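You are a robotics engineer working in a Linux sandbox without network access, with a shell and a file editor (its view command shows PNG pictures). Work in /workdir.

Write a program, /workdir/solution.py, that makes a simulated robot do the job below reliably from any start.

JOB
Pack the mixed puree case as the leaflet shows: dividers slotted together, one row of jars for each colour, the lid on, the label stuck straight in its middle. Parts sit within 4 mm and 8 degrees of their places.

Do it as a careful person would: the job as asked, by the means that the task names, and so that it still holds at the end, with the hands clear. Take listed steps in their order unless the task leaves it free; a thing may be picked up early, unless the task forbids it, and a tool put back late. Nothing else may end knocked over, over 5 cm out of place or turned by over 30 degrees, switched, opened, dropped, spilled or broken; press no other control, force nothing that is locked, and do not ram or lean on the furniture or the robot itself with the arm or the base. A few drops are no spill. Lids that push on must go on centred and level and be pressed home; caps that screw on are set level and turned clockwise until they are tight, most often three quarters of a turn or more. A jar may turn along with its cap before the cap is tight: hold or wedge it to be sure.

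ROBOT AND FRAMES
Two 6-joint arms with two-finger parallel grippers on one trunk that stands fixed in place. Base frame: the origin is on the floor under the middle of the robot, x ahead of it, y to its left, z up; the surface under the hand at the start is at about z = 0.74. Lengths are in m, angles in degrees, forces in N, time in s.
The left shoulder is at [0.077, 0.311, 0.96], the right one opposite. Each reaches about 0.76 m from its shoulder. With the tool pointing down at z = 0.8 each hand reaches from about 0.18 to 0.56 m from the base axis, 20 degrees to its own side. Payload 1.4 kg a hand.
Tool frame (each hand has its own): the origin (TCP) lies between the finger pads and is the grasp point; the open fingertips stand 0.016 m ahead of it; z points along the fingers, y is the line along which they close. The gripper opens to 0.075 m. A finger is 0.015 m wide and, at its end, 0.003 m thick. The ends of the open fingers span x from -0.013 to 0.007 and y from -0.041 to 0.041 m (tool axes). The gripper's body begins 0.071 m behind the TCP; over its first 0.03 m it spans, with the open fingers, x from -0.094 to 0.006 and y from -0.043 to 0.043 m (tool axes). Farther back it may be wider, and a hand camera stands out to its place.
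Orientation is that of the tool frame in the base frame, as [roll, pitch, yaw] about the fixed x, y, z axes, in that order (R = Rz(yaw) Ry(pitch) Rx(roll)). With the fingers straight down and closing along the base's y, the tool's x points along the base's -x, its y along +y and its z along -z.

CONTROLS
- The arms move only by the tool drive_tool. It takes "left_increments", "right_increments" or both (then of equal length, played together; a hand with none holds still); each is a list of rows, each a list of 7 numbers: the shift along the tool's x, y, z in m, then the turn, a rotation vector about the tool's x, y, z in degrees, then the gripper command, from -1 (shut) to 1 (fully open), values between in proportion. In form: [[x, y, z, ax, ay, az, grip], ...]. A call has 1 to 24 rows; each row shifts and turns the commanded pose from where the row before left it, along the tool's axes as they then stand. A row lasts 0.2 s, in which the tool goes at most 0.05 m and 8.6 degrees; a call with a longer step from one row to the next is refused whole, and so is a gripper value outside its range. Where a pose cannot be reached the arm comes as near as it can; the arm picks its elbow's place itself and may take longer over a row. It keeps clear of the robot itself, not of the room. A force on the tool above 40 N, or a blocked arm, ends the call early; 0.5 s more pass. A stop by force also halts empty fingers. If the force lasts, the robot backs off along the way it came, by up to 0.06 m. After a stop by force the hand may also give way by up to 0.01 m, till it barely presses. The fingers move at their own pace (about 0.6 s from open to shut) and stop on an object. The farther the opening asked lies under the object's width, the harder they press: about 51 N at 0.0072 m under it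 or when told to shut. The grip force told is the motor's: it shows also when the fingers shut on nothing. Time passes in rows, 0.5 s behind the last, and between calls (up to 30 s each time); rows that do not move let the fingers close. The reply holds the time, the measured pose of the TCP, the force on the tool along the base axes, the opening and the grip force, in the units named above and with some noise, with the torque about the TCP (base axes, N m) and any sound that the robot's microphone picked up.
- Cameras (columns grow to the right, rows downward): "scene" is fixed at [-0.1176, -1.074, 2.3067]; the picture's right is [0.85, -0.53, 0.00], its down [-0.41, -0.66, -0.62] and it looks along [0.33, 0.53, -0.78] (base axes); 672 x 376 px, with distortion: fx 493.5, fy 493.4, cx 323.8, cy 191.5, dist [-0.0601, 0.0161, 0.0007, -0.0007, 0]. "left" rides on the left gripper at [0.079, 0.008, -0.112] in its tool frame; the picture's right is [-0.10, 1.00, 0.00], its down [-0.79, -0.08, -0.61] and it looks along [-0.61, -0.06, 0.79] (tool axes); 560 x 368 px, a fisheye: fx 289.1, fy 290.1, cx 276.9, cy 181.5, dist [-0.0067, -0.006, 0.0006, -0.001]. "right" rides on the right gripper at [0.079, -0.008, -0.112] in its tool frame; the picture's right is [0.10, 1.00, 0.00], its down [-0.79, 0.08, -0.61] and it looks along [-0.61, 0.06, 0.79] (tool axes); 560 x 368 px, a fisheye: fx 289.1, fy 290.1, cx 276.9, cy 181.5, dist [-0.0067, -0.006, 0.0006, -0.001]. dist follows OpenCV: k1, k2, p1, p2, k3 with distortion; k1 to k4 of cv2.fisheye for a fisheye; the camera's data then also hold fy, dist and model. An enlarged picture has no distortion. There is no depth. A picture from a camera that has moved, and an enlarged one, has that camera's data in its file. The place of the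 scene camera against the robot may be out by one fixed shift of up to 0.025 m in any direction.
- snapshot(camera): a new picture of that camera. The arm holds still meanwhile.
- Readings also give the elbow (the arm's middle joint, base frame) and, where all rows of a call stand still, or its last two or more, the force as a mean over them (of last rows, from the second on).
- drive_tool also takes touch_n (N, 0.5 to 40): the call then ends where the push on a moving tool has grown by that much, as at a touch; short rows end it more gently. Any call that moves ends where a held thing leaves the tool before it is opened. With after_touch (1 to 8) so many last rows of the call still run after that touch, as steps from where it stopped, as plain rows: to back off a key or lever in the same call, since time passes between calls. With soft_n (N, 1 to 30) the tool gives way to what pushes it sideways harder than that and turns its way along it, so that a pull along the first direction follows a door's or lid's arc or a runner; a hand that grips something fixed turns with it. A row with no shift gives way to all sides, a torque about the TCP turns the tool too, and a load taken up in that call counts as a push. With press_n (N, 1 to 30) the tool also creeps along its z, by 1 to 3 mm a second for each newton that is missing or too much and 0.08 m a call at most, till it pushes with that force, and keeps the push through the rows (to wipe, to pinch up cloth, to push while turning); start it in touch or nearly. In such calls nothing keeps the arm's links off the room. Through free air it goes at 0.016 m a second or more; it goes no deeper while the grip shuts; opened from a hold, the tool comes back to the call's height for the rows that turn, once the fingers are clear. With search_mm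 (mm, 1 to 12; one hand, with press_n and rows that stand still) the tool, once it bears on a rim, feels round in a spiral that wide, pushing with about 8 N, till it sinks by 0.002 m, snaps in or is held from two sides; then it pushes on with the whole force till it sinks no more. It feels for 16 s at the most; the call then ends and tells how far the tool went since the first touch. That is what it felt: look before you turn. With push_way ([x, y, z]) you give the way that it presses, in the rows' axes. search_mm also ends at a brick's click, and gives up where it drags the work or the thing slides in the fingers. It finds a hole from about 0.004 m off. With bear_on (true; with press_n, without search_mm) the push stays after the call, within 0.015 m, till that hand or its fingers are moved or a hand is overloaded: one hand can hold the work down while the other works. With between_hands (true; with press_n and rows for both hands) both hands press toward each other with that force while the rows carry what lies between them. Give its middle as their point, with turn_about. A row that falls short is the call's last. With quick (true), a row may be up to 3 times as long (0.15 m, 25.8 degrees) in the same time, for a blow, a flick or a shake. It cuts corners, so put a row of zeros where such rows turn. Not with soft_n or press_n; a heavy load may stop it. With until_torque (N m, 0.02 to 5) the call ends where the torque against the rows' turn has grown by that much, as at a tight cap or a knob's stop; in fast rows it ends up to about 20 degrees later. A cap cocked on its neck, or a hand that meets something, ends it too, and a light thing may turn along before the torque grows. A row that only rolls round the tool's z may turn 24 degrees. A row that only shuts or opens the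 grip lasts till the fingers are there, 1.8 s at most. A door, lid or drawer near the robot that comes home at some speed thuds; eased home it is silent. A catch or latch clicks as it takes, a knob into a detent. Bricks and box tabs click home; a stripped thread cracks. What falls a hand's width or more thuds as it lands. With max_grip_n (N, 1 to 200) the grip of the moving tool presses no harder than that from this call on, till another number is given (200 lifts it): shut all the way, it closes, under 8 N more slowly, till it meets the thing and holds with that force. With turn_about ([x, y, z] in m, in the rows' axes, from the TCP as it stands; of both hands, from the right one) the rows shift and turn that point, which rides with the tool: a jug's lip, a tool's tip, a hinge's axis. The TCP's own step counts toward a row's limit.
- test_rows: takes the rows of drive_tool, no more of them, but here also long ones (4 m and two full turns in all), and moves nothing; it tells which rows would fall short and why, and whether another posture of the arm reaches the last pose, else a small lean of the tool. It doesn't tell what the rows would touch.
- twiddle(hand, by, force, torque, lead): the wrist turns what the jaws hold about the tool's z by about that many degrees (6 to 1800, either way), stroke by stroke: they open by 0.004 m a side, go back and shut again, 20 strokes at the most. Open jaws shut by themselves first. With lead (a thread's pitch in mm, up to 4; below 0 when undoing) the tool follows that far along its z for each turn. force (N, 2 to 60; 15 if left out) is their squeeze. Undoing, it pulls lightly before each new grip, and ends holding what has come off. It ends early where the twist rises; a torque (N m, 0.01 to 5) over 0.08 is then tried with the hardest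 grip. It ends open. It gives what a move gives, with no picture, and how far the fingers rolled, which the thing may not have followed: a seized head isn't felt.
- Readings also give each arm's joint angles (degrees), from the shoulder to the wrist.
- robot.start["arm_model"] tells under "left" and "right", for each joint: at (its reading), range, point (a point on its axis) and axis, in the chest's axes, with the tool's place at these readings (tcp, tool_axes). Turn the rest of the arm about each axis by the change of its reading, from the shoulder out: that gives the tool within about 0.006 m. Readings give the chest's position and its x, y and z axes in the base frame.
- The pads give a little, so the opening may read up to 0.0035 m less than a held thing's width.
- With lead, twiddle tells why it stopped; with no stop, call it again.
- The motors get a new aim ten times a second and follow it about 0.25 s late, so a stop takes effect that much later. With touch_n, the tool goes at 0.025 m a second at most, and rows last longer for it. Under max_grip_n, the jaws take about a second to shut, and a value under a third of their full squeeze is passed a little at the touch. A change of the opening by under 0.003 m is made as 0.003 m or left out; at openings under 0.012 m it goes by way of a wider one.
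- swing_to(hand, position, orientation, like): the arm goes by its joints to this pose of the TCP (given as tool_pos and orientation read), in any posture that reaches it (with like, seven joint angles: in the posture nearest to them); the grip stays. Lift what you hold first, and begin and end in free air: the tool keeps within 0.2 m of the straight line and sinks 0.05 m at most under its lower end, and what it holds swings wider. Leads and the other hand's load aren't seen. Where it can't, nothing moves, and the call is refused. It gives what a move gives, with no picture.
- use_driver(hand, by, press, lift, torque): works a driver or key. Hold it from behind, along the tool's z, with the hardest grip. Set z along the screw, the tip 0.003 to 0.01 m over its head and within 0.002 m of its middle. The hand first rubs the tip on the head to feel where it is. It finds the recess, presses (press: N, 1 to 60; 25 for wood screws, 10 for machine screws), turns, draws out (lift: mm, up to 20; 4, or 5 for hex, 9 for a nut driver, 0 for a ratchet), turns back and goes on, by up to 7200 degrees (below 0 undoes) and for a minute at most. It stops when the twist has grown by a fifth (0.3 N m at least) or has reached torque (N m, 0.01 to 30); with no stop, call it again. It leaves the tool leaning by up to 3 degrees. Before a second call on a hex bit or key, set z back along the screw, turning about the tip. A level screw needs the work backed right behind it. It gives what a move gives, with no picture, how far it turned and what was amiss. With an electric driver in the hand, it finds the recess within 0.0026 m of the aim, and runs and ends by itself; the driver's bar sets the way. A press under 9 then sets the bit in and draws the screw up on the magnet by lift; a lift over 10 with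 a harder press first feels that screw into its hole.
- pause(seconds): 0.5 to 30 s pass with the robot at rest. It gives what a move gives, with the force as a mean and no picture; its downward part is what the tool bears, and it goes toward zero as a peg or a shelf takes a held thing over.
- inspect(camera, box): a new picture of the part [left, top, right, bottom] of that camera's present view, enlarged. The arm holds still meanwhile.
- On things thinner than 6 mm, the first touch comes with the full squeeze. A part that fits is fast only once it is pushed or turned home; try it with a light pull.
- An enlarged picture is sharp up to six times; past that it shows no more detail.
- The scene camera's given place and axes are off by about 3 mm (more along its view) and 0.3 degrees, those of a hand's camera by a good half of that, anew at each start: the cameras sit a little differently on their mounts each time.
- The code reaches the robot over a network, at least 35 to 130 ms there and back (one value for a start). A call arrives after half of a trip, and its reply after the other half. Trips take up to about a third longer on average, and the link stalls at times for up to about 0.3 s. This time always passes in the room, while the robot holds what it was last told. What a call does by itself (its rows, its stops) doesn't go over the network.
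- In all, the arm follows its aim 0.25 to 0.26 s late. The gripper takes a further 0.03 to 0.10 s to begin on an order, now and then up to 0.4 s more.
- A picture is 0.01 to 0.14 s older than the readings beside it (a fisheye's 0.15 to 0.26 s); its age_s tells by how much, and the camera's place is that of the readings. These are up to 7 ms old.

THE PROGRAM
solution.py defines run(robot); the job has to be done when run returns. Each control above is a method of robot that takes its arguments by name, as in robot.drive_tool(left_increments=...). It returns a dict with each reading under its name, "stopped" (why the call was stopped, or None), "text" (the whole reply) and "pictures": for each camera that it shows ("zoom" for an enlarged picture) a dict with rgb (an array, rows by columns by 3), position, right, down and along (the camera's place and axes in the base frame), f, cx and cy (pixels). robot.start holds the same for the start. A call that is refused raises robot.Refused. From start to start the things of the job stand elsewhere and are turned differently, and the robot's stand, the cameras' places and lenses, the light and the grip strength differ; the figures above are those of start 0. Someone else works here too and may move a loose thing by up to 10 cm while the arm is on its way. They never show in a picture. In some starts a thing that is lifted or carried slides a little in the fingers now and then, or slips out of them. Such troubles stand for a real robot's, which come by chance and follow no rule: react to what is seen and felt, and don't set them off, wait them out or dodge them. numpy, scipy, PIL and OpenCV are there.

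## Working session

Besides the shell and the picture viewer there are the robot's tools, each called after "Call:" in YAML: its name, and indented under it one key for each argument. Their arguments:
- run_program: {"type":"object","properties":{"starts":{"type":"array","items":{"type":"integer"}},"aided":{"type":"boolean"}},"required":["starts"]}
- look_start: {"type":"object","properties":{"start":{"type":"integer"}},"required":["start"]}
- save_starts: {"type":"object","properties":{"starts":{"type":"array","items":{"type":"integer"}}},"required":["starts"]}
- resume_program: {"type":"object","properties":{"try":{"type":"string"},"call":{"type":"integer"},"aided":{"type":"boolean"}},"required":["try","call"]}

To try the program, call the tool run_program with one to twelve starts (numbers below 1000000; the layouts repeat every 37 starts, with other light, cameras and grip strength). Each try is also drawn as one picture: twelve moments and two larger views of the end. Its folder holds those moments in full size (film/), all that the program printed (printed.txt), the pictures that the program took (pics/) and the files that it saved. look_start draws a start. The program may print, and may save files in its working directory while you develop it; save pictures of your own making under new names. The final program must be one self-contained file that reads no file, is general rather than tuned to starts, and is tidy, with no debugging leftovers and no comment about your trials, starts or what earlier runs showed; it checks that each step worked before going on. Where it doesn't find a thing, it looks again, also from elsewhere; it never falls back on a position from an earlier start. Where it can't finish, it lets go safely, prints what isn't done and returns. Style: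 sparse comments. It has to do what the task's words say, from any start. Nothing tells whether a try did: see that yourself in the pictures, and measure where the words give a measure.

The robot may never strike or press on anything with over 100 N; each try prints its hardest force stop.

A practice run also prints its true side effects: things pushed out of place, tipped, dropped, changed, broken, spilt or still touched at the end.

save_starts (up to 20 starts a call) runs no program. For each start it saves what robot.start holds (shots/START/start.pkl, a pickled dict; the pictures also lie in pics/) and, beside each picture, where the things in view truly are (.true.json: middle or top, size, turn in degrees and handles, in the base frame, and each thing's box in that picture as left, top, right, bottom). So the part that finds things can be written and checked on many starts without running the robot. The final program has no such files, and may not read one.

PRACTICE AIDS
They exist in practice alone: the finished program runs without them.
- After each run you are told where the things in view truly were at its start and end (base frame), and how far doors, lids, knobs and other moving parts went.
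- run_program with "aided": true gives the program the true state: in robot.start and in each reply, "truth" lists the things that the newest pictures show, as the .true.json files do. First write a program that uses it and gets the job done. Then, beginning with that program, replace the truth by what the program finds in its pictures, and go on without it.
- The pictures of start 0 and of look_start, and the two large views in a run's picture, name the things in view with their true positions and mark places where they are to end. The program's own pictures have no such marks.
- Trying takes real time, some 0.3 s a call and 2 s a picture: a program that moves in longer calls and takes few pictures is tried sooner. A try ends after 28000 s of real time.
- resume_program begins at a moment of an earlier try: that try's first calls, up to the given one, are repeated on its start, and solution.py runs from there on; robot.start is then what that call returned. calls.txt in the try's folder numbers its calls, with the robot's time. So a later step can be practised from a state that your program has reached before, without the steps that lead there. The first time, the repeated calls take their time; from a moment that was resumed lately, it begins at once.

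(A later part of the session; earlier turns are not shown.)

```bash
cd /workdir && ls && ls src tools && wc -l src/*.py
```

```text
calib.pkl
pics
runs
shots
solution.py
src
start0
tools
src:
arm.py
bench.py
dbg.py
find.py
kin.py
models.py
room.py
shot.py
track.py
view.py
world.py
x0.py
x1.py
xb.py
xh.py
xs.py
xv.py

tools:
build.sh
cal.py
calib.py
dev.py
dims.py
mock.py
mont.py
reach.py
t_body.py
t_find.py
t_jar.py
  177 src/arm.py
  215 src/bench.py
   31 src/dbg.py
   61 src/find.py
   99 src/kin.py
  174 src/models.py
   62 src/room.py
   75 src/shot.py
  115 src/track.py
   44 src/view.py
   87 src/world.py
   30 src/x0.py
   81 src/x1.py
   40 src/xb.py
   24 src/xh.py
   44 src/xs.py
   42 src/xv.py
 1401 total
```

```bash
cd /workdir && cat src/kin.py src/view.py src/track.py src/shot.py src/arm.py
```

```text
from functools import lru_cache

import numpy as np
import cv2
from scipy.spatial import ConvexHull
from scipy.spatial.distance import cdist
from scipy.spatial.transform import Rotation as Rot

SIDE = {'left': 1, 'right': -1}
LO = np.radians([-148, -88, 2, -88, 2, -118])
HI = np.radians([148, 118, 175, 88, 178, 118])
FLIP = np.diag([-1., 1, -1])


def rx(a):
    c, s = np.cos(a), np.sin(a)
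    return np.array([[1, 0, 0], [0, c, -s], [0, s, c]])


def ry(a):
    c, s = np.cos(a), np.sin(a)
    return np.array([[c, 0, s], [0, 1, 0], [-s, 0, c]])


def rz(a):
    c, s = np.cos(a), np.sin(a)
    return np.array([[c, -s, 0], [s, c, 0], [0, 0, 1]])


def pose(p=(0, 0, 0), R=None):
    T = np.eye(4)
    T[:3, 3] = p
    if R is not None:
        T[:3, :3] = R
    return T


def inv(T):
    return pose(-T[:3, :3].T @ T[:3, 3], T[:3, :3].T)


def apply(T, P):
    return np.asarray(P, float) @ T[:3, :3].T + T[:3, 3]


def rotvec(R):
    return Rot.from_matrix(R).as_rotvec()


def rotmat(v):
    return cv2.Rodrigues(np.asarray(v, float))[0]


def wrap(a, period=2 * np.pi):
    return (a + period / 2) % period - period / 2


def aim(heading, tilt=0.):
    """Tool axes with level jaws, the fingers leaning from straight down toward the heading."""
    return rz(heading) @ ry(-tilt) @ FLIP


def chain(hand, q):
    """Joint origins, joint axes and the tool's pose."""
    R0 = rz(q[0])
    base = np.array([.06, .3 * SIDE[hand], .96])
    shoulder = base + R0 @ [.02, 0, 0]
    elbow = shoulder + R0 @ ry(q[1]) @ [0, 0, .264]
    wrist = elbow + R0 @ ry(q[1] + q[2] - np.pi / 2) @ [.245, 0, .06]
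    R4 = R0 @ ry(q[1] + q[2] + q[3] - np.pi)
    cross = wrist + R4 @ [0, 0, -.074]
    R5 = R4 @ rx(q[4] - np.pi / 2)
    R = R5 @ rz(q[5]) @ FLIP
    origins = np.array([base, shoulder, elbow, wrist, cross, cross])
    axes = np.array([R0[:, 2], R0[:, 1], R0[:, 1], R0[:, 1], R4[:, 0], R5[:, 2]])
    return origins, axes, pose(cross + R @ [.044, 0, .1663], R)


def fk(hand, q):
    return chain(hand, q)[2]


def ik(hand, T):
    """Joint angles with the elbow up, and the room left to the nearest limit (below 0: out of reach)."""
    w = apply(T, [-.044, 0, -.1663]) - [.06, .3 * SIDE[hand], .96]
    yaw = np.arctan2(w[1], w[0])
    M = rz(-yaw) @ T[:3, :3] @ FLIP
    pitch = np.arctan2(M[0, 2], M[2, 2])
    swing = -np.arcsin(np.clip(M[1, 2], -1, 1))
    roll = np.arctan2(M[1, 0], M[1, 1])
    r = np.hypot(w[0], w[1]) - .02 + .074 * np.sin(pitch)
    h = w[2] + .074 * np.cos(pitch)
    a, b, d = .264, np.hypot(.245, .06), np.hypot(r, h)
    bend = np.arccos(np.clip((d * d - a * a - b * b) / (2 * a * b), -1, 1))
    q1 = np.arctan2(r, h) - np.arctan2(b * np.sin(bend), a + b * np.cos(bend))
    q2 = bend + np.arctan2(.06, .245)
    q = np.array([yaw, q1, q2, pitch + np.pi - q1 - q2, swing + np.pi / 2, roll])
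    room = min((q - LO).min(), (HI - q).min(), bend - .2 if d < a + b else (a + b - d) * 10 - .2)
    return q, room


class View:
    """A picture with its lens; points are given in the camera's frame."""

    def __init__(self, pic):
        self.raw = np.asarray(pic['rgb'])
        self.h, self.w = self.raw.shape[:2]
        self.f = np.array([pic['f'], pic.get('fy', pic['f'])], float)
        self.c = np.array([pic['cx'], pic['cy']], float)
        self.model = pic.get('model')
        self.k = np.asarray(pic.get('dist', [0] * 5), float)
        u, _, vt = np.linalg.svd(np.c_[pic['right'], pic['down'], pic['along']])
        self.told = pose(pic['position'], u @ vt)

    def project(self, P):
        P = np.asarray(P, float)
        k = self.k
        if self.model == 'fisheye':
            r = np.hypot(P[..., 0], P[..., 1]) + 1e-12
            t = np.minimum(np.arctan2(r, P[..., 2]), 1.7)
            t2 = t * t
            xy = P[..., :2] * (t * (1 + t2 * (k[0] + t2 * (k[1] + t2 * (k[2] + t2 * k[3])))) / r)[..., None]
        else:
            xy = P[..., :2] / np.maximum(P[..., 2:], 1e-3)
            if self.model == 'radial':
                x, y = xy[..., 0], xy[..., 1]
                r2 = np.minimum(x * x + y * y, 2)
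                g = 1 + r2 * (k[0] + r2 * (k[1] + r2 * k[4]))
                xy = np.stack([x * g + 2 * k[2] * x * y + k[3] * (r2 + 2 * x * x),
                               y * g + 2 * k[3] * x * y + k[2] * (r2 + 2 * y * y)], -1)
        return xy * self.f + self.c

    def rays(self, uv):
        want = (np.asarray(uv, float) - self.c) / self.f
        xy = want.copy()
        for _ in range(6):
            if self.model == 'fisheye':
                t = np.linalg.norm(xy, axis=-1, keepdims=True) + 1e-12
                d = np.concatenate([xy * np.sin(t) / t, np.cos(t)], -1)
            else:
                d = np.concatenate([xy, np.ones_like(xy[..., :1])], -1)
            xy = xy + want - (self.project(d) - self.c) / self.f
        return d / np.linalg.norm(d, axis=-1, keepdims=True)


def sample(img, uv):
    uv = np.asarray(uv, np.float32)
    flat = uv.reshape(-1, 2)
    pad = -len(flat) % 512
    flat = np.concatenate([flat, np.zeros((pad, 2), np.float32)]).reshape(-1, 512, 2)
    out = cv2.remap(img, flat, None, cv2.INTER_LINEAR, borderMode=cv2.BORDER_REPLICATE)
    out = out.reshape(-1, *img.shape[2:])
    return out[:len(out) - pad].reshape(*uv.shape[:-1], *img.shape[2:])


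def edge(a, b, side, channel=0, width=0., step=.005):
    """Samples on a line: point, tangent, the way to the brighter side, channel, ridge width."""
    a, b = np.asarray(a, float), np.asarray(b, float)
    n = max(2, int(np.linalg.norm(b - a) / step))
    P = a + (b - a) * ((np.arange(n) + .5) / n)[:, None]
    rest = np.r_[(b - a) / np.linalg.norm(b - a), side, channel, width]
    return np.c_[P, np.tile(rest, (n, 1))]


def nudge(T, d):
    """Shift and turn a pose in its own frame."""
    return T @ pose(d[:3], rotmat(d[3:]))


def profiles(view, T, E, maps, free, reach):
    """Edge strength across each visible sample, and how a change of pose moves the sample."""
    P = E[:, :3]
    uv = view.project(apply(T, P))
    along = view.project(apply(T, P + 1e-4 * E[:, 3:6])) - uv
    across = view.project(apply(T, P + 1e-4 * E[:, 6:9])) - uv
    along /= np.linalg.norm(along, axis=1, keepdims=True) + 1e-12
    normal = np.c_[-along[:, 1], along[:, 0]]
    scale = (normal * across).sum(1)
    normal *= np.where(scale < 0, -1, 1)[:, None]
    seen = (uv > 2).all(1) & (uv < [view.w - 3, view.h - 3]).all(1) & (sample(free, uv) > .99)
    seen &= apply(T, P)[:, 2] > .01
    E, P, uv, along, normal, scale = E[seen], P[seen], uv[seen], along[seen], normal[seen], abs(scale[seen])
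    if len(E) < 4:
        return None
    offs = np.arange(-reach, reach + .1, .5)
    grid = uv[:, None] + offs[None, :, None] * normal[:, None]
    half = np.maximum(E[:, 10] * scale * 5e3, np.where(E[:, 10] > 0, .9, 0))[:, None, None] * normal[:, None]
    score = np.zeros(grid.shape[:2])
    for c, img in enumerate(maps):
        m = E[:, 9] == c
        if not m.any():
            continue
        n, t = normal[m, None], 1.5 * along[m, None]

        def rise(g):
            return sum(sample(img, g + n + k * t) - sample(img, g - n + k * t) for k in (-1, 0, 1)) / 3
        up, down = rise(grid[m] - half[m]), -rise(grid[m] + half[m])
        ridge = np.sqrt(np.maximum(up, 0) * np.maximum(down, 0))
        score[m] = np.where(E[m, 10:] > 0, ridge, up)
    score *= sample(free, grid) > .99
    J = np.stack([((view.project(apply(nudge(T, d), P)) - uv) * normal).sum(1) for d in np.eye(6) * 1e-5], 1) / 1e-5
    return np.maximum(score, 0), J, seen


def track(view, T, E, maps, free, cov, strong=.25, noise=1.):
    """Fit a model's pose in the camera to the picture's edges, given its likely pose and spread."""
    rng = np.random.default_rng(0)
    L = np.linalg.cholesky(cov + 1e-12 * np.eye(6))
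    got = profiles(view, T, E, maps, free, 1)
    if got is None:
        return None
    spread = np.percentile(np.linalg.norm(got[1] @ L, axis=1), 80)
    reach = int(np.clip(3 * spread, 4, 40))
    z = np.zeros(6)
    if reach > 4:
        score, J, _ = profiles(view, T, E, maps, free, reach)
        score = np.minimum(score / strong, 1.5).astype(np.float32)
        pick = slice(None, None, max(1, len(J) // 120))
        score, A = score[pick], 2 * (J @ L)[pick]
        Z = rng.normal(size=(2500, 6)) * 1.3
        for blur in (reach / 8, reach / 12, reach / 18, 1., .7, .5):
            blur = max(blur, .5)
            soft = cv2.dilate(score, np.ones((1, 2 * int(blur * 1.5) + 1), np.uint8))
            soft = np.pad(cv2.GaussianBlur(soft, (0, 1), 2 * blur), ((0, 0), (1, 1)))
            at = np.clip(np.rint(Z @ A.T).astype(int) + 2 * reach + 1, 0, 4 * reach + 2)
            value = soft[np.arange(len(A)), at].mean(1) - .004 * (Z ** 2).sum(1)
            best = Z[np.argsort(-value)[:50]]
            z = best[0]
            stir = np.linalg.cholesky(np.linalg.inv(A.T @ A / len(A) / (2 * blur) ** 2 * 6 + 4 * np.eye(6)))
            Z = np.r_[best, best[rng.integers(50, size=1500)] + rng.normal(size=(1500, 6)) @ stir.T]
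    d = L @ z
    for reach, tol in ((4, 1.5), (3, 1.), (2, .7), (2, .7)):
        got = profiles(view, nudge(T, d), E, maps, free, reach + 1)
        if got is None:
            return None
        score, J, seen = got
        offs = np.arange(-reach - 1, reach + 1.1, .5)
        k = np.argmax((score * np.exp(-.5 * (offs / (1.5 * reach)) ** 2))[:, 1:-1], 1) + 1
        i = np.arange(len(k))
        for _ in range(2):
            k = np.clip(k + (score[i, k + 1] > score[i, k]) - 1 * (score[i, k - 1] > score[i, k]), 1, len(offs) - 2)
        a, b, c = score[i, k - 1], score[i, k], score[i, k + 1]
        miss = offs[k] + np.clip(.25 * (a - c) / np.minimum(a - 2 * b + c, -1e-9), -.5, .5)
        clear = np.clip(b / strong * 2 - .6, 0, 1) * (b >= np.maximum(a, c))
        A, z0 = J @ L, np.linalg.solve(L, d)
        dz = np.zeros(6)
        for _ in range(5):
            w = clear / (1 + ((miss - A @ dz) / tol) ** 2) ** 2 / noise ** 2
            H = A.T @ (w[:, None] * A) + np.eye(6)
            dz = np.linalg.solve(H, A.T @ (w * miss) - z0)
        d = L @ (z0 + dz)
    miss = miss - A @ dz
    good = np.zeros(len(E), bool)
    good[seen] = (clear > .5) & (abs(miss) < 1)
    info = J.T @ (w[:, None] * J)
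    return {'T': nudge(T, d), 'info': info, 'pull': np.linalg.solve(info + 1e-3 * np.eye(6), J.T @ (w * miss)),
            'cov': L @ np.linalg.inv(H) @ L.T, 'good': good, 'seen': seen, 'shift': d, 'miss': miss,
            'share': good.sum() / seen.sum(), 'count': int(good.sum()), 'odd': np.linalg.norm(z0 + dz)}


def finger_outline(half):
    """Corners of one finger (tool axes) at half an opening."""
    return np.array([[x, half + y, z] for z, back, thick in FINGER for x, y in ((.006, 0), (.006, thick), (back, 0), (back, thick * .6))])


FINGER = [(.016, -.008, .003), (.005, -.016, .005), (-.005, -.022, .0075), (-.015, -.028, .0105),
          (-.03, -.037, .0165), (-.045, -.055, .022), (-.062, -.09, .025)]


class Shot(View):
    """A hand camera's picture with colour maps, and the part of it that the hand leaves free."""

    def __init__(self, pic, arm):
        super().__init__(pic)
        self.hand, self.mount, self.arm = arm.hand, arm.mount, arm
        arm.moved_to(ik(arm.hand, self.told @ inv(arm.mount))[0])
        self.link = arm.q + arm.play
        self.free = np.ones((self.h, self.w), np.float32)
        for side in (1, -1):
            self.hide(apply(inv(self.mount), finger_outline(arm.opening / 2) * [1, side, 1]), 5)
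        self.hide(apply(inv(self.mount), [[x, y, z] for x in (-.094, .006) for y in np.linspace(-.05, .05, 7)
                                          for z in (-.064, -.11)]), 5)
        if self.model == 'fisheye':
            u, v = np.meshgrid(np.arange(self.w) - self.c[0], np.arange(self.h) - self.c[1])
            self.free[np.hypot(u, v) > 1.02 * self.f[0]] = 0
        rgb = cv2.GaussianBlur(self.raw.astype(np.float32), (0, 0), .6)
        px = rgb[::3, ::3][self.free[::3, ::3] > 0]
        grey = np.full(3, 110, np.float32)
        for limit in (.3, .15):
            n = px / grey
            plain = (np.ptp(n, axis=1) < limit * n.max(1)) & (px.mean(1) > 45) & (px.max(1) < 235)
            if plain.sum() > 50:
                tint = np.median(px[plain] / px[plain].mean(1, keepdims=True), axis=0)
                grey = 110 * tint
        self.rgb = rgb / grey
        log = np.log(self.rgb + .08)
        self.rg, self.gb = log[..., 0] - log[..., 1], log[..., 1] - log[..., 2]
        self.blue = np.ascontiguousarray(self.rgb[..., 2])
        self.looks = {}

    def hide(self, P, margin):
        hull = cv2.convexHull(np.clip(self.project(P), -2000, 2000).astype(np.int32))
        cv2.fillPoly(self.free, [hull], 0)
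        cv2.polylines(self.free, [hull], True, 0, 2 * margin)

    def camera(self):
        return true_tool(self.hand, self.link, self.arm.err) @ self.mount

    def pixels(self, P):
        return self.project(apply(inv(self.camera()), P))

    def at(self, img, P):
        """A map's values at points in the room, and whether each is in sight."""
        Q = apply(inv(self.camera()), P)
        uv = self.project(Q)
        seen = (Q[..., 2] > .01) & (uv > 0).all(-1) & (uv < [self.w - 1, self.h - 1]).all(-1)
        return sample(img, uv), seen & (sample(self.free, uv) > .99)

    def colour(self, name):
        """How much each pixel has a named look, from 0 to 1."""
        if name not in self.looks:
            rg, gb, light = self.rg, self.gb, self.rgb.mean(2)
            margin = {'purple': lambda: np.minimum(-gb - .2, rg - .08),
                      'green': lambda: np.minimum(gb - .22, -rg - .2),
                      'orange': lambda: np.minimum(rg - .44, gb - .25),
                      'brown': lambda: np.minimum(np.minimum(rg - .08, .46 - rg), gb - .2),
                      'teal': lambda: np.minimum(-rg - .13, .2 - abs(gb)),
                      'tinted': lambda: np.hypot(rg, gb) - .27,
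                      'dark': lambda: np.minimum((.5 - light) / 2, .3 - np.hypot(rg, gb)),
                      'white': lambda: np.minimum((cv2.blur(light, (5, 5)) - .9) / 3, .2 - np.hypot(rg, gb)),
                      'line': lambda: cv2.morphologyEx(self.blue, cv2.MORPH_TOPHAT, np.ones((9, 9))) / 4 - .07}[name]()
            self.looks[name] = np.clip(.5 + margin / .12, 0, 1)
        return self.looks[name]


class Trouble(Exception):
    pass


class Slipped(Trouble):
    pass


def reading(reply, hand):
    return pose(reply[hand + '_tool_pos'], Rot.from_euler('xyz', reply[hand + '_orientation'], degrees=True).as_matrix())


def difference(A, B):
    """The nudge that takes pose A to pose B."""
    M = inv(A) @ B
    return np.r_[M[:3, 3], rotvec(M[:3, :3])]


def between(A, B, s):
    return nudge(A, s * difference(A, B))


def shifted(T, d):
    return pose(T[:3, 3] + d, T[:3, :3])


def true_tool(hand, q, err):
    """The tool's pose with the errors of stand, joints and hand mount."""
    base = pose([.06, .3 * SIDE[hand], .96])
    q = q + err[6:12] + err[18:24] * (q - [0, .4, 1.4, 1., 1.57, 0])
    return nudge(nudge(base, err[:6]) @ inv(base) @ fk(hand, q), err[12:18])


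class Arm:
    PLAY = np.radians([.15, .07, .05, .05, .07, .09])
    DEAD = np.radians([.03, .05, .05, .08, .08, .15])
    STIFF = np.array([80., 80, 80, 35, 35, 35])

    def __init__(self, robot, hand):
        self.robot, self.hand = robot, hand
        self.friction = np.radians([[.3, 1.1, .7, .65, .65, .7], [.3, 1.1, 1.1, .55, .65, .65]])
        self.err = np.zeros(24)
        self.cmd = reading(robot.start, hand)
        self.mount = inv(self.cmd) @ View(robot.start['pictures'][hand]).told
        self.q = ik(hand, self.cmd)[0]
        self.play = np.zeros(6)
        self.way = np.zeros(6)
        self.opening = robot.start[hand + '_opening']
        self.grip, self.synced = 1., False
        self.held, self.in_hand = None, None

    def moved_to(self, q):
        self.play = np.clip(self.play - (q - self.q), -self.PLAY, self.PLAY)
        self.q = q

    def link(self):
        return self.q + self.play

    def tool(self):
        return true_tool(self.hand, self.link(), self.err)

    def solve(self, T):
        """Link angles that truly put the tool at T, and the room left to the limits."""
        guess = T
        for _ in range(4):
            q, room = ik(self.hand, guess)
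            guess = guess @ inv(true_tool(self.hand, q, self.err)) @ T
        return q, room

    def sag(self, q):
        origins, axes, T = chain(self.hand, q)
        return np.cross(axes, T[:3, 3] - origins)[:, 2] * 9.81 * (self.held.weight if self.held else 0) / self.STIFF

    def take(self, reply):
        self.moved_to(ik(self.hand, reading(reply, self.hand))[0])
        self.opening = reply[self.hand + '_opening']

    def send(self, poses, still=1, **options):
        rows, at = [], self.cmd
        for T in poses:
            d = difference(at, T)
            n = int(max(np.linalg.norm(d[:3]) / .049, np.linalg.norm(d[3:]) / .148)) + 1
            for k in range(n):
                step = difference(between(at, T, k / n), between(at, T, (k + 1) / n))
                rows.append([*map(float, step[:3]), *map(float, np.degrees(step[3:])), self.grip])
            at = T
        rows += [[0.] * 6 + [self.grip]] * still
        for k in range(0, len(rows), 24):
            reply = self.robot.drive_tool(**{self.hand + '_increments': rows[k:k + 24]}, **options)
            if reply['stopped']:
                self.take(reply)
                self.cmd, self.synced = reading(reply, self.hand), False
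                self.way[:] = 0
                print(f'{self.hand} hand stopped: {reply["stopped"]}')
                raise (Slipped if self.held and 'left' in reply['stopped'] else Trouble)(reply['stopped'])
        self.cmd = at
        return reply

    def sync(self):
        """Make the commanded pose known again; needs free air."""
        T = fk(self.hand, self.q)
        angles = Rot.from_matrix(T[:3, :3]).as_euler('xyz', degrees=True)
        try:
            reply = self.robot.swing_to(hand=self.hand, position=T[:3, 3].tolist(), orientation=angles.tolist())
        except self.robot.Refused:
            return
        self.take(reply)
        self.cmd, self.synced = T, True
        self.way[:] = 0

    def follow(self, path, still=1, care=.9):
        """Run through link angles, leading each joint by its friction and play."""
        q, play, way = self.q.copy(), self.play.copy(), self.way.copy()
        lead = ik(self.hand, self.cmd)[0] - q - self.sag(q)
        poses = []
        for link in path:
            e = link - q - play
            go = abs(e) > self.DEAD
            sign = np.sign(e)
            friction = np.where(sign > 0, *self.friction)
            fresh = go & (sign != way)
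            lead = np.where(fresh, sign * friction * care, lead)
            if not poses and len(path) > 1 and fresh.any():
                poses.append(fk(self.hand, q + lead + self.sag(q)))
            play = np.where(go, -sign * self.PLAY, play)
            q = np.where(go, link - play, q)
            way = np.where(go, sign, way)
            poses.append(fk(self.hand, np.clip(q + lead + self.sag(q), LO + .005, HI - .005)))
        before = self.q
        reply = self.send(poses, still)
        if len(path) > 1:
            self.q, self.play = q, play
        self.take(reply)
        self.way = way
        lag = (ik(self.hand, self.cmd)[0] - self.q - self.sag(self.q)) * way
        slid = (self.q - before) * way > .02
        if len(path) > 1 and slid.any():
            steady = slid & (lag > 0) & (lag < .03)
            self.friction += .15 * (lag - self.friction) * steady * np.array([way > 0, way < 0])
        if abs(lag).max() > .12:
            self.synced = False

    def miss(self, T, point=(0, 0, 0)):
        """How far a point of the tool is from where pose T has it, and the turn between them."""
        now = self.tool()
        return apply(T, point) - apply(now, point), np.linalg.norm(difference(now, T)[3:])

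    def settle(self, T, tol=.0005, point=(0, 0, 0), tries=7):
        link = self.solve(T)[0]
        for _ in range(tries):
            d, turn = self.miss(T, point)
            if np.linalg.norm(d * [1, 1, .5]) < tol and turn < 12 * tol:
                return True
            e = link - self.q - self.play
            stuck = (np.sign(e) == self.way) & (abs(e) > self.DEAD) & (self.play * self.way > -.5 * self.PLAY)
            self.follow([link + stuck * self.way * .001], care=.75)
        return False

    def line(self, T, pace=.02, still=1):
        A = self.tool()
        d = difference(A, T)
        n = int(max(np.linalg.norm(d[:3]) / pace, np.linalg.norm(d[3:]) / .1)) + 1
        steps = np.arange(1, n + 1) / n
        self.follow(self.links([between(A, T, s) for s in steps]), still)

    def links(self, poses):
        solved = [self.solve(T) for T in poses]
        if min(room for _, room in solved) < -.1:
            raise Trouble('a pose is out of reach')
        return [q for q, _ in solved]

    def fingers(self, width, force=None, rows=2):
        self.grip = float(np.clip(2 * width / .075 - 1, -1, 1))
        self.take(self.send([], rows, **({'max_grip_n': force} if force else {})))
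        return self.opening
```

```bash
cd /workdir && cat src/world.py src/find.py src/models.py
```

```text
class Calibration:
    """One filter over both arms' hidden errors and the places of the things they look at."""
    JITTER = np.diag([.0004] * 3 + [.0012] * 3) ** 2

    def __init__(self, arms):
        self.arms = arms
        self.slots = {'left': 0, 'right': 24}
        spread = [.01] * 3 + [.012, .025, .008] + [.008, .015, .015, .03, .025, .01] + \
            [.003] * 3 + [.005, .005, .04] + [.007] * 6
        self.x = np.zeros(48)
        self.P = np.diag(spread * 2) ** 2
        for hand in arms:
            for p in ([.35, .1, .85], [.35, .5, .85], [.5, .3, .85]):
                q = ik(hand, pose(np.multiply(p, [1, SIDE[hand], 1]), aim(0, .2)))[0]
                H = self.slopes(lambda x: true_tool(hand, q, self.errors(hand, x)), self.own(hand))[:3]
                self.P -= self.P @ H.T @ np.linalg.solve(H @ self.P @ H.T + np.eye(3) * .012 ** 2, H @ self.P)

    def own(self, hand):
        return list(range(self.slots[hand], self.slots[hand] + 24))

    def errors(self, hand, x):
        return x[self.slots[hand]:self.slots[hand] + 24]

    def slopes(self, f, which, x=None):
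        x = self.x if x is None else x
        T, H = f(x), np.zeros((6, len(x)))
        for i in which:
            y = x.copy()
            y[i] += 1e-5
            M = inv(T) @ f(y)
            H[:, i] = np.r_[M[:3, 3], M[2, 1], M[0, 2], M[1, 0]] / 1e-5
        return H

    def put(self, name, T, spread=.02, turn=.1, height=0.):
        """Start anew on where a thing stands."""
        if name not in self.slots:
            self.slots[name] = len(self.x)
            self.x = np.r_[self.x, np.zeros(4)]
            self.P = np.pad(self.P, (0, 4))
        i = self.slots[name]
        self.x[i:i + 4] = *T[:3, 3], np.arctan2(T[1, 0], T[0, 0])
        self.P[i:i + 4] = self.P[:, i:i + 4] = 0
        self.P[i:i + 4, i:i + 4] = np.diag([spread, spread, height + 1e-5, turn]) ** 2

    def loosen(self, name, spread=.002, turn=.015):
        i = self.slots[name]
        self.P[i:i + 4, i:i + 4] += np.diag([spread, spread, 0, turn]) ** 2

    def place(self, name, x=None):
        x = self.x if x is None else x
        i = self.slots[name]
        return pose(x[i:i + 3], rz(x[i + 3]))

    def relative(self, shot, name):
        def f(x):
            return inv(true_tool(shot.hand, shot.link, self.errors(shot.hand, x)) @ shot.mount) @ self.place(name, x)
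        return f, self.own(shot.hand) + list(range(self.slots[name], self.slots[name] + 4))

    def jitter(self, T):
        """The camera's own unsteadiness as a spread of the seen thing's pose."""
        R, p = T[:3, :3].T, T[:3, 3]
        A = np.block([[R, -R @ np.cross(np.eye(3), p)], [np.zeros((3, 3)), R]])
        return A @ self.JITTER @ A.T

    def expect(self, shot, name):
        f, which = self.relative(shot, name)
        H, T = self.slopes(f, which), f(self.x)
        return T, H @ self.P @ H.T + self.jitter(T)

    def learn(self, shot, name, fit):
        f, which = self.relative(shot, name)
        seen = fit['T']
        noise = np.linalg.inv(fit['info'] + 1e-3 * np.eye(6)) + self.jitter(seen)
        x = self.x.copy()
        for _ in range(3):
            H = self.slopes(f, which, x)
            gain = self.P @ H.T @ np.linalg.inv(H @ self.P @ H.T + noise)
            x = self.x + gain @ (difference(f(x), seen) + fit['pull'] + H @ (x - self.x))
        self.x = x
        self.P = self.P - gain @ H @ self.P
        self.P = (self.P + self.P.T) / 2
        own = self.own(shot.hand)[:18]
        self.P[own, own] += np.array([5e-5] * 3 + [1.5e-4] * 9 + [5e-5] * 3 + [1.5e-4] * 3) ** 2
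        for hand, arm in self.arms.items():
            arm.err = self.errors(hand, x)


TABLE = .74
CELL = .003


def floor_grid(z, box=(.1, .9, -.75, .75)):
    x, y = np.meshgrid(np.arange(box[0], box[1], CELL), np.arange(box[2], box[3], CELL), indexing='ij')
    return np.stack([x, y, np.full_like(x, z)], -1)


def peaks(score, count, apart):
    score = score.copy()
    for _ in range(count):
        i, j = np.unravel_index(np.argmax(score), score.shape)
        yield i, j, score[i, j]
        cv2.circle(score, (int(j), int(i)), int(apart / CELL), -9, -1)


def search(shot, z, pattern, box, yaws, count=2):
    """Likely places of a flat pattern: (look, weight, rectangles as x0, x1, y0, y1) at height z."""
    P = floor_grid(z, box)
    maps = {}
    for look, _, _ in pattern:
        value, seen = shot.at(shot.colour(look), P)
        maps[look] = ((2 * value - 1) * seen).astype(np.float32)
    n = int(max(np.hypot(*np.abs(np.reshape(r, (2, 2))).max(1)) for _, _, rects in pattern for r in rects) / CELL) + 1
    u, v = np.mgrid[-n:n + 1, -n:n + 1] * CELL
    scores = []
    for yaw in yaws:
        x, y = u * np.cos(yaw) + v * np.sin(yaw), v * np.cos(yaw) - u * np.sin(yaw)
        kernels = dict.fromkeys(maps, 0)
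        for look, weight, rects in pattern:
            inside = np.any([(x >= r[0]) & (x <= r[1]) & (y >= r[2]) & (y <= r[3]) for r in rects], 0)
            kernels[look] = kernels[look] + weight * inside / inside.sum()
        scores.append(sum(cv2.filter2D(maps[k], -1, kernels[k].astype(np.float32), borderType=cv2.BORDER_CONSTANT)
                          for k in maps))
    scores = np.array(scores) / sum(abs(weight) for _, weight, _ in pattern)
    return [(score, pose([*P[i, j, :2], TABLE], rz(yaws[np.argmax(scores[:, i, j])])))
            for i, j, score in peaks(scores.max(0), count, .05)]


def mirrored(*rects):
    return [r for x0, x1, y0, y1 in rects for r in ((x0, x1, y0, y1), (-x1, -x0, -y1, -y0))]


CASE_PATTERN = [('brown', 1, [(-.1, .1, -.07, .07)]),
                ('brown', 1, mirrored((-.105, .105, .068, .079), (.095, .107, -.078, .078))),
                ('brown', -1.5, mirrored((-.12, .12, .087, .1), (.116, .13, -.09, .09))),
                ('line', .7, mirrored((-.11, .11, .083, .089), (.113, .12, -.085, .085)))]
LID_PATTERN = [('brown', 1, [(-.12, .12, -.06, .06)]), ('teal', 2, mirrored((-.12, .12, .07, .09))),
               ('teal', -.5, mirrored((.13, .15, -.09, .09))), ('brown', -.7, mirrored((.13, .15, -.06, .06)))]
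RACK = [(-.06, .115), (-.03, .115), (0, .0825), (.03, .0825), (.06, .0825)]
RACK_PATTERN = [('line', 2, [(-a, a, y - .002, y + .002) for y, a in RACK]),
                ('line', -1, [(-.08, .08, y + .008, y + .022) for y, _ in RACK[:4]]),
                ('brown', .5, [(-.075, .075, -.06, .06)]),
                ('line', -.7, mirrored((.09, .115, -.003, .003)) + [(s * .1 - .012, s * .1 + .012, y - .003, y + .003)
                                                                   for s in (1, -1) for y in (.03, .06)])]
LABEL_PATTERN = [('white', 1.5, [(-.033, .033, -.033, .033)]), ('dark', -.5, [(-.033, .033, -.033, .033)]),
                 ('dark', 2, [(-.048, .048, .041, .052), (.04, .048, -.005, .04), (-.048, -.04, -.005, .04)]),
                 ('tinted', -1, [(-.05, .05, -.04, .055)])]


def block(x0, x1, y0, y1, z0, z1):
    return np.array([[x0 + x1, y0 + y1, z0 + z1], [x1 - x0, y1 - y0, z1 - z0]]) / 2


def mix(shot, weights):
    return shot.rgb @ np.float32(weights)


class Thing:
    """A thing's edges for the cameras and its solids for the hands, in its own frame."""
    z, strong, noise, enough, weight = TABLE, .25, 1., 30, 0.
    lift, likely = 0., .3

    def maps(self, shot):
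        return [shot.blue]


class Case(Thing):
    name, pattern, level, yaws = 'case', CASE_PATTERN, .815, range(0, 180, 5)
    A, B, H, FLOOR, PITCH = .1125, .084, .075, .004, .057
    solids = [block(-.1205, .1205, -.088, .088, 0, FLOOR), block(-.1205, .1205, B, .088, 0, H),
              block(-.1205, .1205, -.088, -B, 0, H), block(A, .1205, -.088, .088, 0, H), block(-.1205, -A, -.088, .088, 0, H)]

    def edges(self, eye):
        a, b, h = self.A, self.B, self.H
        E = [edge([-a + .004, s * b, h], [a - .004, s * b, h], [0, s, 0]) for s in (1, -1)]
        E += [edge([s * a, y0, h], [s * a, y1, h], [s, 0, 0]) for s in (1, -1)
              for y0, y1 in ((-b + .003, -.035), (-.021, .021), (.035, b - .003))]
        return np.concatenate(E)


class Strip(Thing):
    """The origin is the middle of the top edge."""
    enough, weight = 12, .01

    def __init__(self, index):
        self.index, self.long = index, index < 2
        self.name = f'{"long" if self.long else "short"} strip {index + 1 - 2 * (not self.long)}'
        self.a, self.h = (.115, .048) if self.long else (.0825, .05)
        self.in_rack = pose([0, RACK[index][0], .008 + self.h])
        self.solids = [block(-self.a, self.a, -.0015, .0015, -self.h, 0)]

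    def top(self):
        cuts = [-.111, -.064, -.05, -.007, .007, .05, .064, .111] if self.long else [-.079, .079]
        return np.concatenate([edge([x0, 0, 0], [x1, 0, 0], [0, 1, 0], 0, .003) for x0, x1 in zip(cuts[::2], cuts[1::2])])

    def ends(self, eye, depth):
        E = []
        for s in (1, -1):
            y = np.sign(eye[1]) * (.0015 if s * eye[0] < self.a else -.0015)
            E.append(edge([s * self.a, y, -.004], [s * self.a, y, -depth], [-s, 0, 0], 1, step=.003))
        return np.concatenate(E)

    def edges(self, eye):
        return np.r_[self.top(), self.ends(eye, .03)]

    def maps(self, shot):
        return [shot.blue, 1.5 * mix(shot, [1, 0, -1])]


def moved(E, T):
    return np.c_[apply(T, E[:, :3]), E[:, 3:6] @ T[:3, :3].T, E[:, 6:9] @ T[:3, :3].T, E[:, 9:]]


class Rack(Thing):
    name, pattern, level, yaws = 'rack', RACK_PATTERN, .797, range(-140, -40, 3)
    solids = [block(-.078, .078, -.078, .078, 0, .008), block(-.058, .058, -.073, .073, 0, .026)]
    enough, maps = 15, Strip.maps

    def __init__(self, strips):
        self.strips = list(strips)

    def edges(self, eye):
        return np.concatenate([moved(s.edges(apply(inv(s.in_rack), eye)), s.in_rack) for s in self.strips])


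class Jar(Thing):
    PROFILE = [(.068, 0), (.068, .021), (.0665, .022), (.055, .022), (.046, .0255), (.004, .0255), (0, .022), (0, 0)]
    MIX = {'purple': [[.2, -.9, .2], [.5, 0, .5]], 'green': [[-.1, .5, -.8], [0, 1, 0]], 'orange': [[.5, -.2, -.6], [.8, 0, 0]]}
    strong, noise, enough, weight = .15, 1.5, 16, .17
    solids = [block(-.02, .02, -.02, .02, 0, .068)]

    def __init__(self, colour, index):
        self.colour, self.name = colour, f'{colour} jar {index + 1}'

    def edges(self, eye):
        t = np.linspace(0, 2 * np.pi, 48, endpoint=False)
        out, round_ = np.c_[np.cos(t), np.sin(t), 0 * t], np.c_[-np.sin(t), np.cos(t), 0 * t]
        E = [np.c_[r * out + [0, 0, z], round_, -out, np.zeros((48, 2))] for z, r in self.PROFILE[1:-1]]
        for z0, z1, r in ((.056, .066, .022), (.006, .044, .0255)):
            for s in (1, -1):
                a = np.arctan2(eye[1], eye[0]) + s * np.arccos(min(1, r / np.hypot(*eye[:2])))
                n = np.array([np.cos(a), np.sin(a), 0])
                E.append(edge(r * n + [0, 0, z0], r * n + [0, 0, z1], -n, step=.003))
        E = np.concatenate(E)
        ray = [0, 0, .04] - eye
        across = np.linalg.svd(ray[None])[2][1:]
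        flat = (E[:, :3] - eye) @ across.T / ((E[:, :3] - eye) @ ray)[:, None] * (ray @ ray)
        hull = ConvexHull(flat).equations
        gap = flat @ hull[:, :2].T + hull[:, 2]
        normal = hull[np.argmax(gap, 1), :2] @ across
        tangent = E[:, 3:6] @ across.T @ across
        along = abs((normal * tangent).sum(1)) < .25 * np.linalg.norm(tangent, axis=1)
        E[:, 6:9] = -normal
        cap = np.c_[.0213 * out + [0, 0, .0677], round_, -out, np.ones(48), np.zeros(48)]
        return np.r_[E[(gap.max(1) > -.00008) & along], cap[out @ -ray > .4 * np.hypot(*ray[:2])]]

    def maps(self, shot):
        return [mix(shot, weights) for weights in self.MIX[self.colour]]


class Lid(Thing):
    """The origin is the middle of the top face."""
    name, pattern, level, yaws = 'lid', LID_PATTERN, .7965, range(0, 180, 5)
    A, B, BAND, H = .125, .0927, .0705, .028
    z, lift, strong, weight = .7965, .001, .1, .05
    solids = [block(-A, A, -B, B, -H, 0)]

    def edges(self, eye):
        a, b, c, h = self.A, self.B, self.BAND, self.H
        E = []
        for s in (1, -1):
            E += [edge([-a + .004, s * y, 0], [a - .004, s * y, 0], [0, side, 0], step=.007) for y, side in ((c, -s), (b, s))]
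            E += [edge([s * a, t * (c + .003), 0], [s * a, t * (b - .003), 0], [s, 0, 0]) for t in (1, -1)]
            if s * eye[1] > b + .04:
                E.append(edge([-a + .004, s * b, -h], [a - .004, s * b, -h], [0, 0, 1], step=.01))
            if s * eye[0] > a + .04:
                E.append(edge([s * a, -b + .004, -h], [s * a, b - .004, -h], [0, 0, 1], step=.01))
            elif s * eye[0] < a - .01:
                E.append(edge([s * a, -c + .004, 0], [s * a, c - .004, 0], [-s, 0, 0]))
        return np.concatenate(E)

    def maps(self, shot):
        return [mix(shot, [1, -1, 0])]


class Label(Thing):
    """The origin is the label's middle; y points to the top of its text."""
    name, pattern, level, yaws = 'label', LABEL_PATTERN, .815, range(-180, 0, 6)
    A, B = .0375, .0375
    z, enough = .815, 20
    solids = [block(-.055, .055, -.012, .07, -.075, 0), block(-A, A, -B, B, -.002, 0)]

    def edges(self, eye):
        a, b = self.A, self.B
        return np.concatenate([e for s in (1, -1) for e in (
            edge([-a + .002, s * b, 0], [a - .002, s * b, 0], [0, -s, 0], step=.003),
            edge([s * a, -b + .002, 0], [s * a, b - .002, 0], [-s, 0, 0], step=.003))])


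def fit_thing(shot, thing, T, cov):
    """Track a thing from its likely pose in the camera; None where the picture doesn't bear it out."""
    fit = track(shot, T, thing.edges(inv(T)[:3, 3]), thing.maps(shot), shot.free, cov, thing.strong, thing.noise)
    return fit if fit and fit['count'] >= thing.enough else None


def find_jars(shots, colour, count=6):
    """Places where the pictures agree on a cap of that colour, with the share of agreement."""
    top = floor_grid(TABLE + .068)
    r = np.hypot(*np.mgrid[-11:12, -11:12]) * CELL
    disc, ring = [(m / m.sum()).astype(np.float32) for m in (r < .0185, (r > .026) & (r < .032))]
    total, weight, views = 0, 1e-6, 0
    for shot in shots:
        cap, seen = shot.at(shot.colour(colour), top)
        eye = shot.camera()[:3, 3]
        slant = (eye[2] - top[..., 2]) / np.linalg.norm(top - eye, axis=-1)
        w = (cv2.filter2D(seen.astype(np.float32), -1, disc) > .97) * (slant > .42) * slant ** 2
        body, below = shot.at(shot.colour('tinted'), top - [0, 0, .045])
        score = cv2.filter2D(cap, -1, disc) - .3 * cv2.filter2D(cap * seen, -1, ring) - .5 * (1 - body) * below
        total, weight, views = total + w * score, weight + w, views + (w > 0)
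    score = (total / (weight + .05)).astype(np.float32)
    return [(v, top[i, j, :2], views[i, j]) for i, j, v in peaks(score, count, .045)]
```

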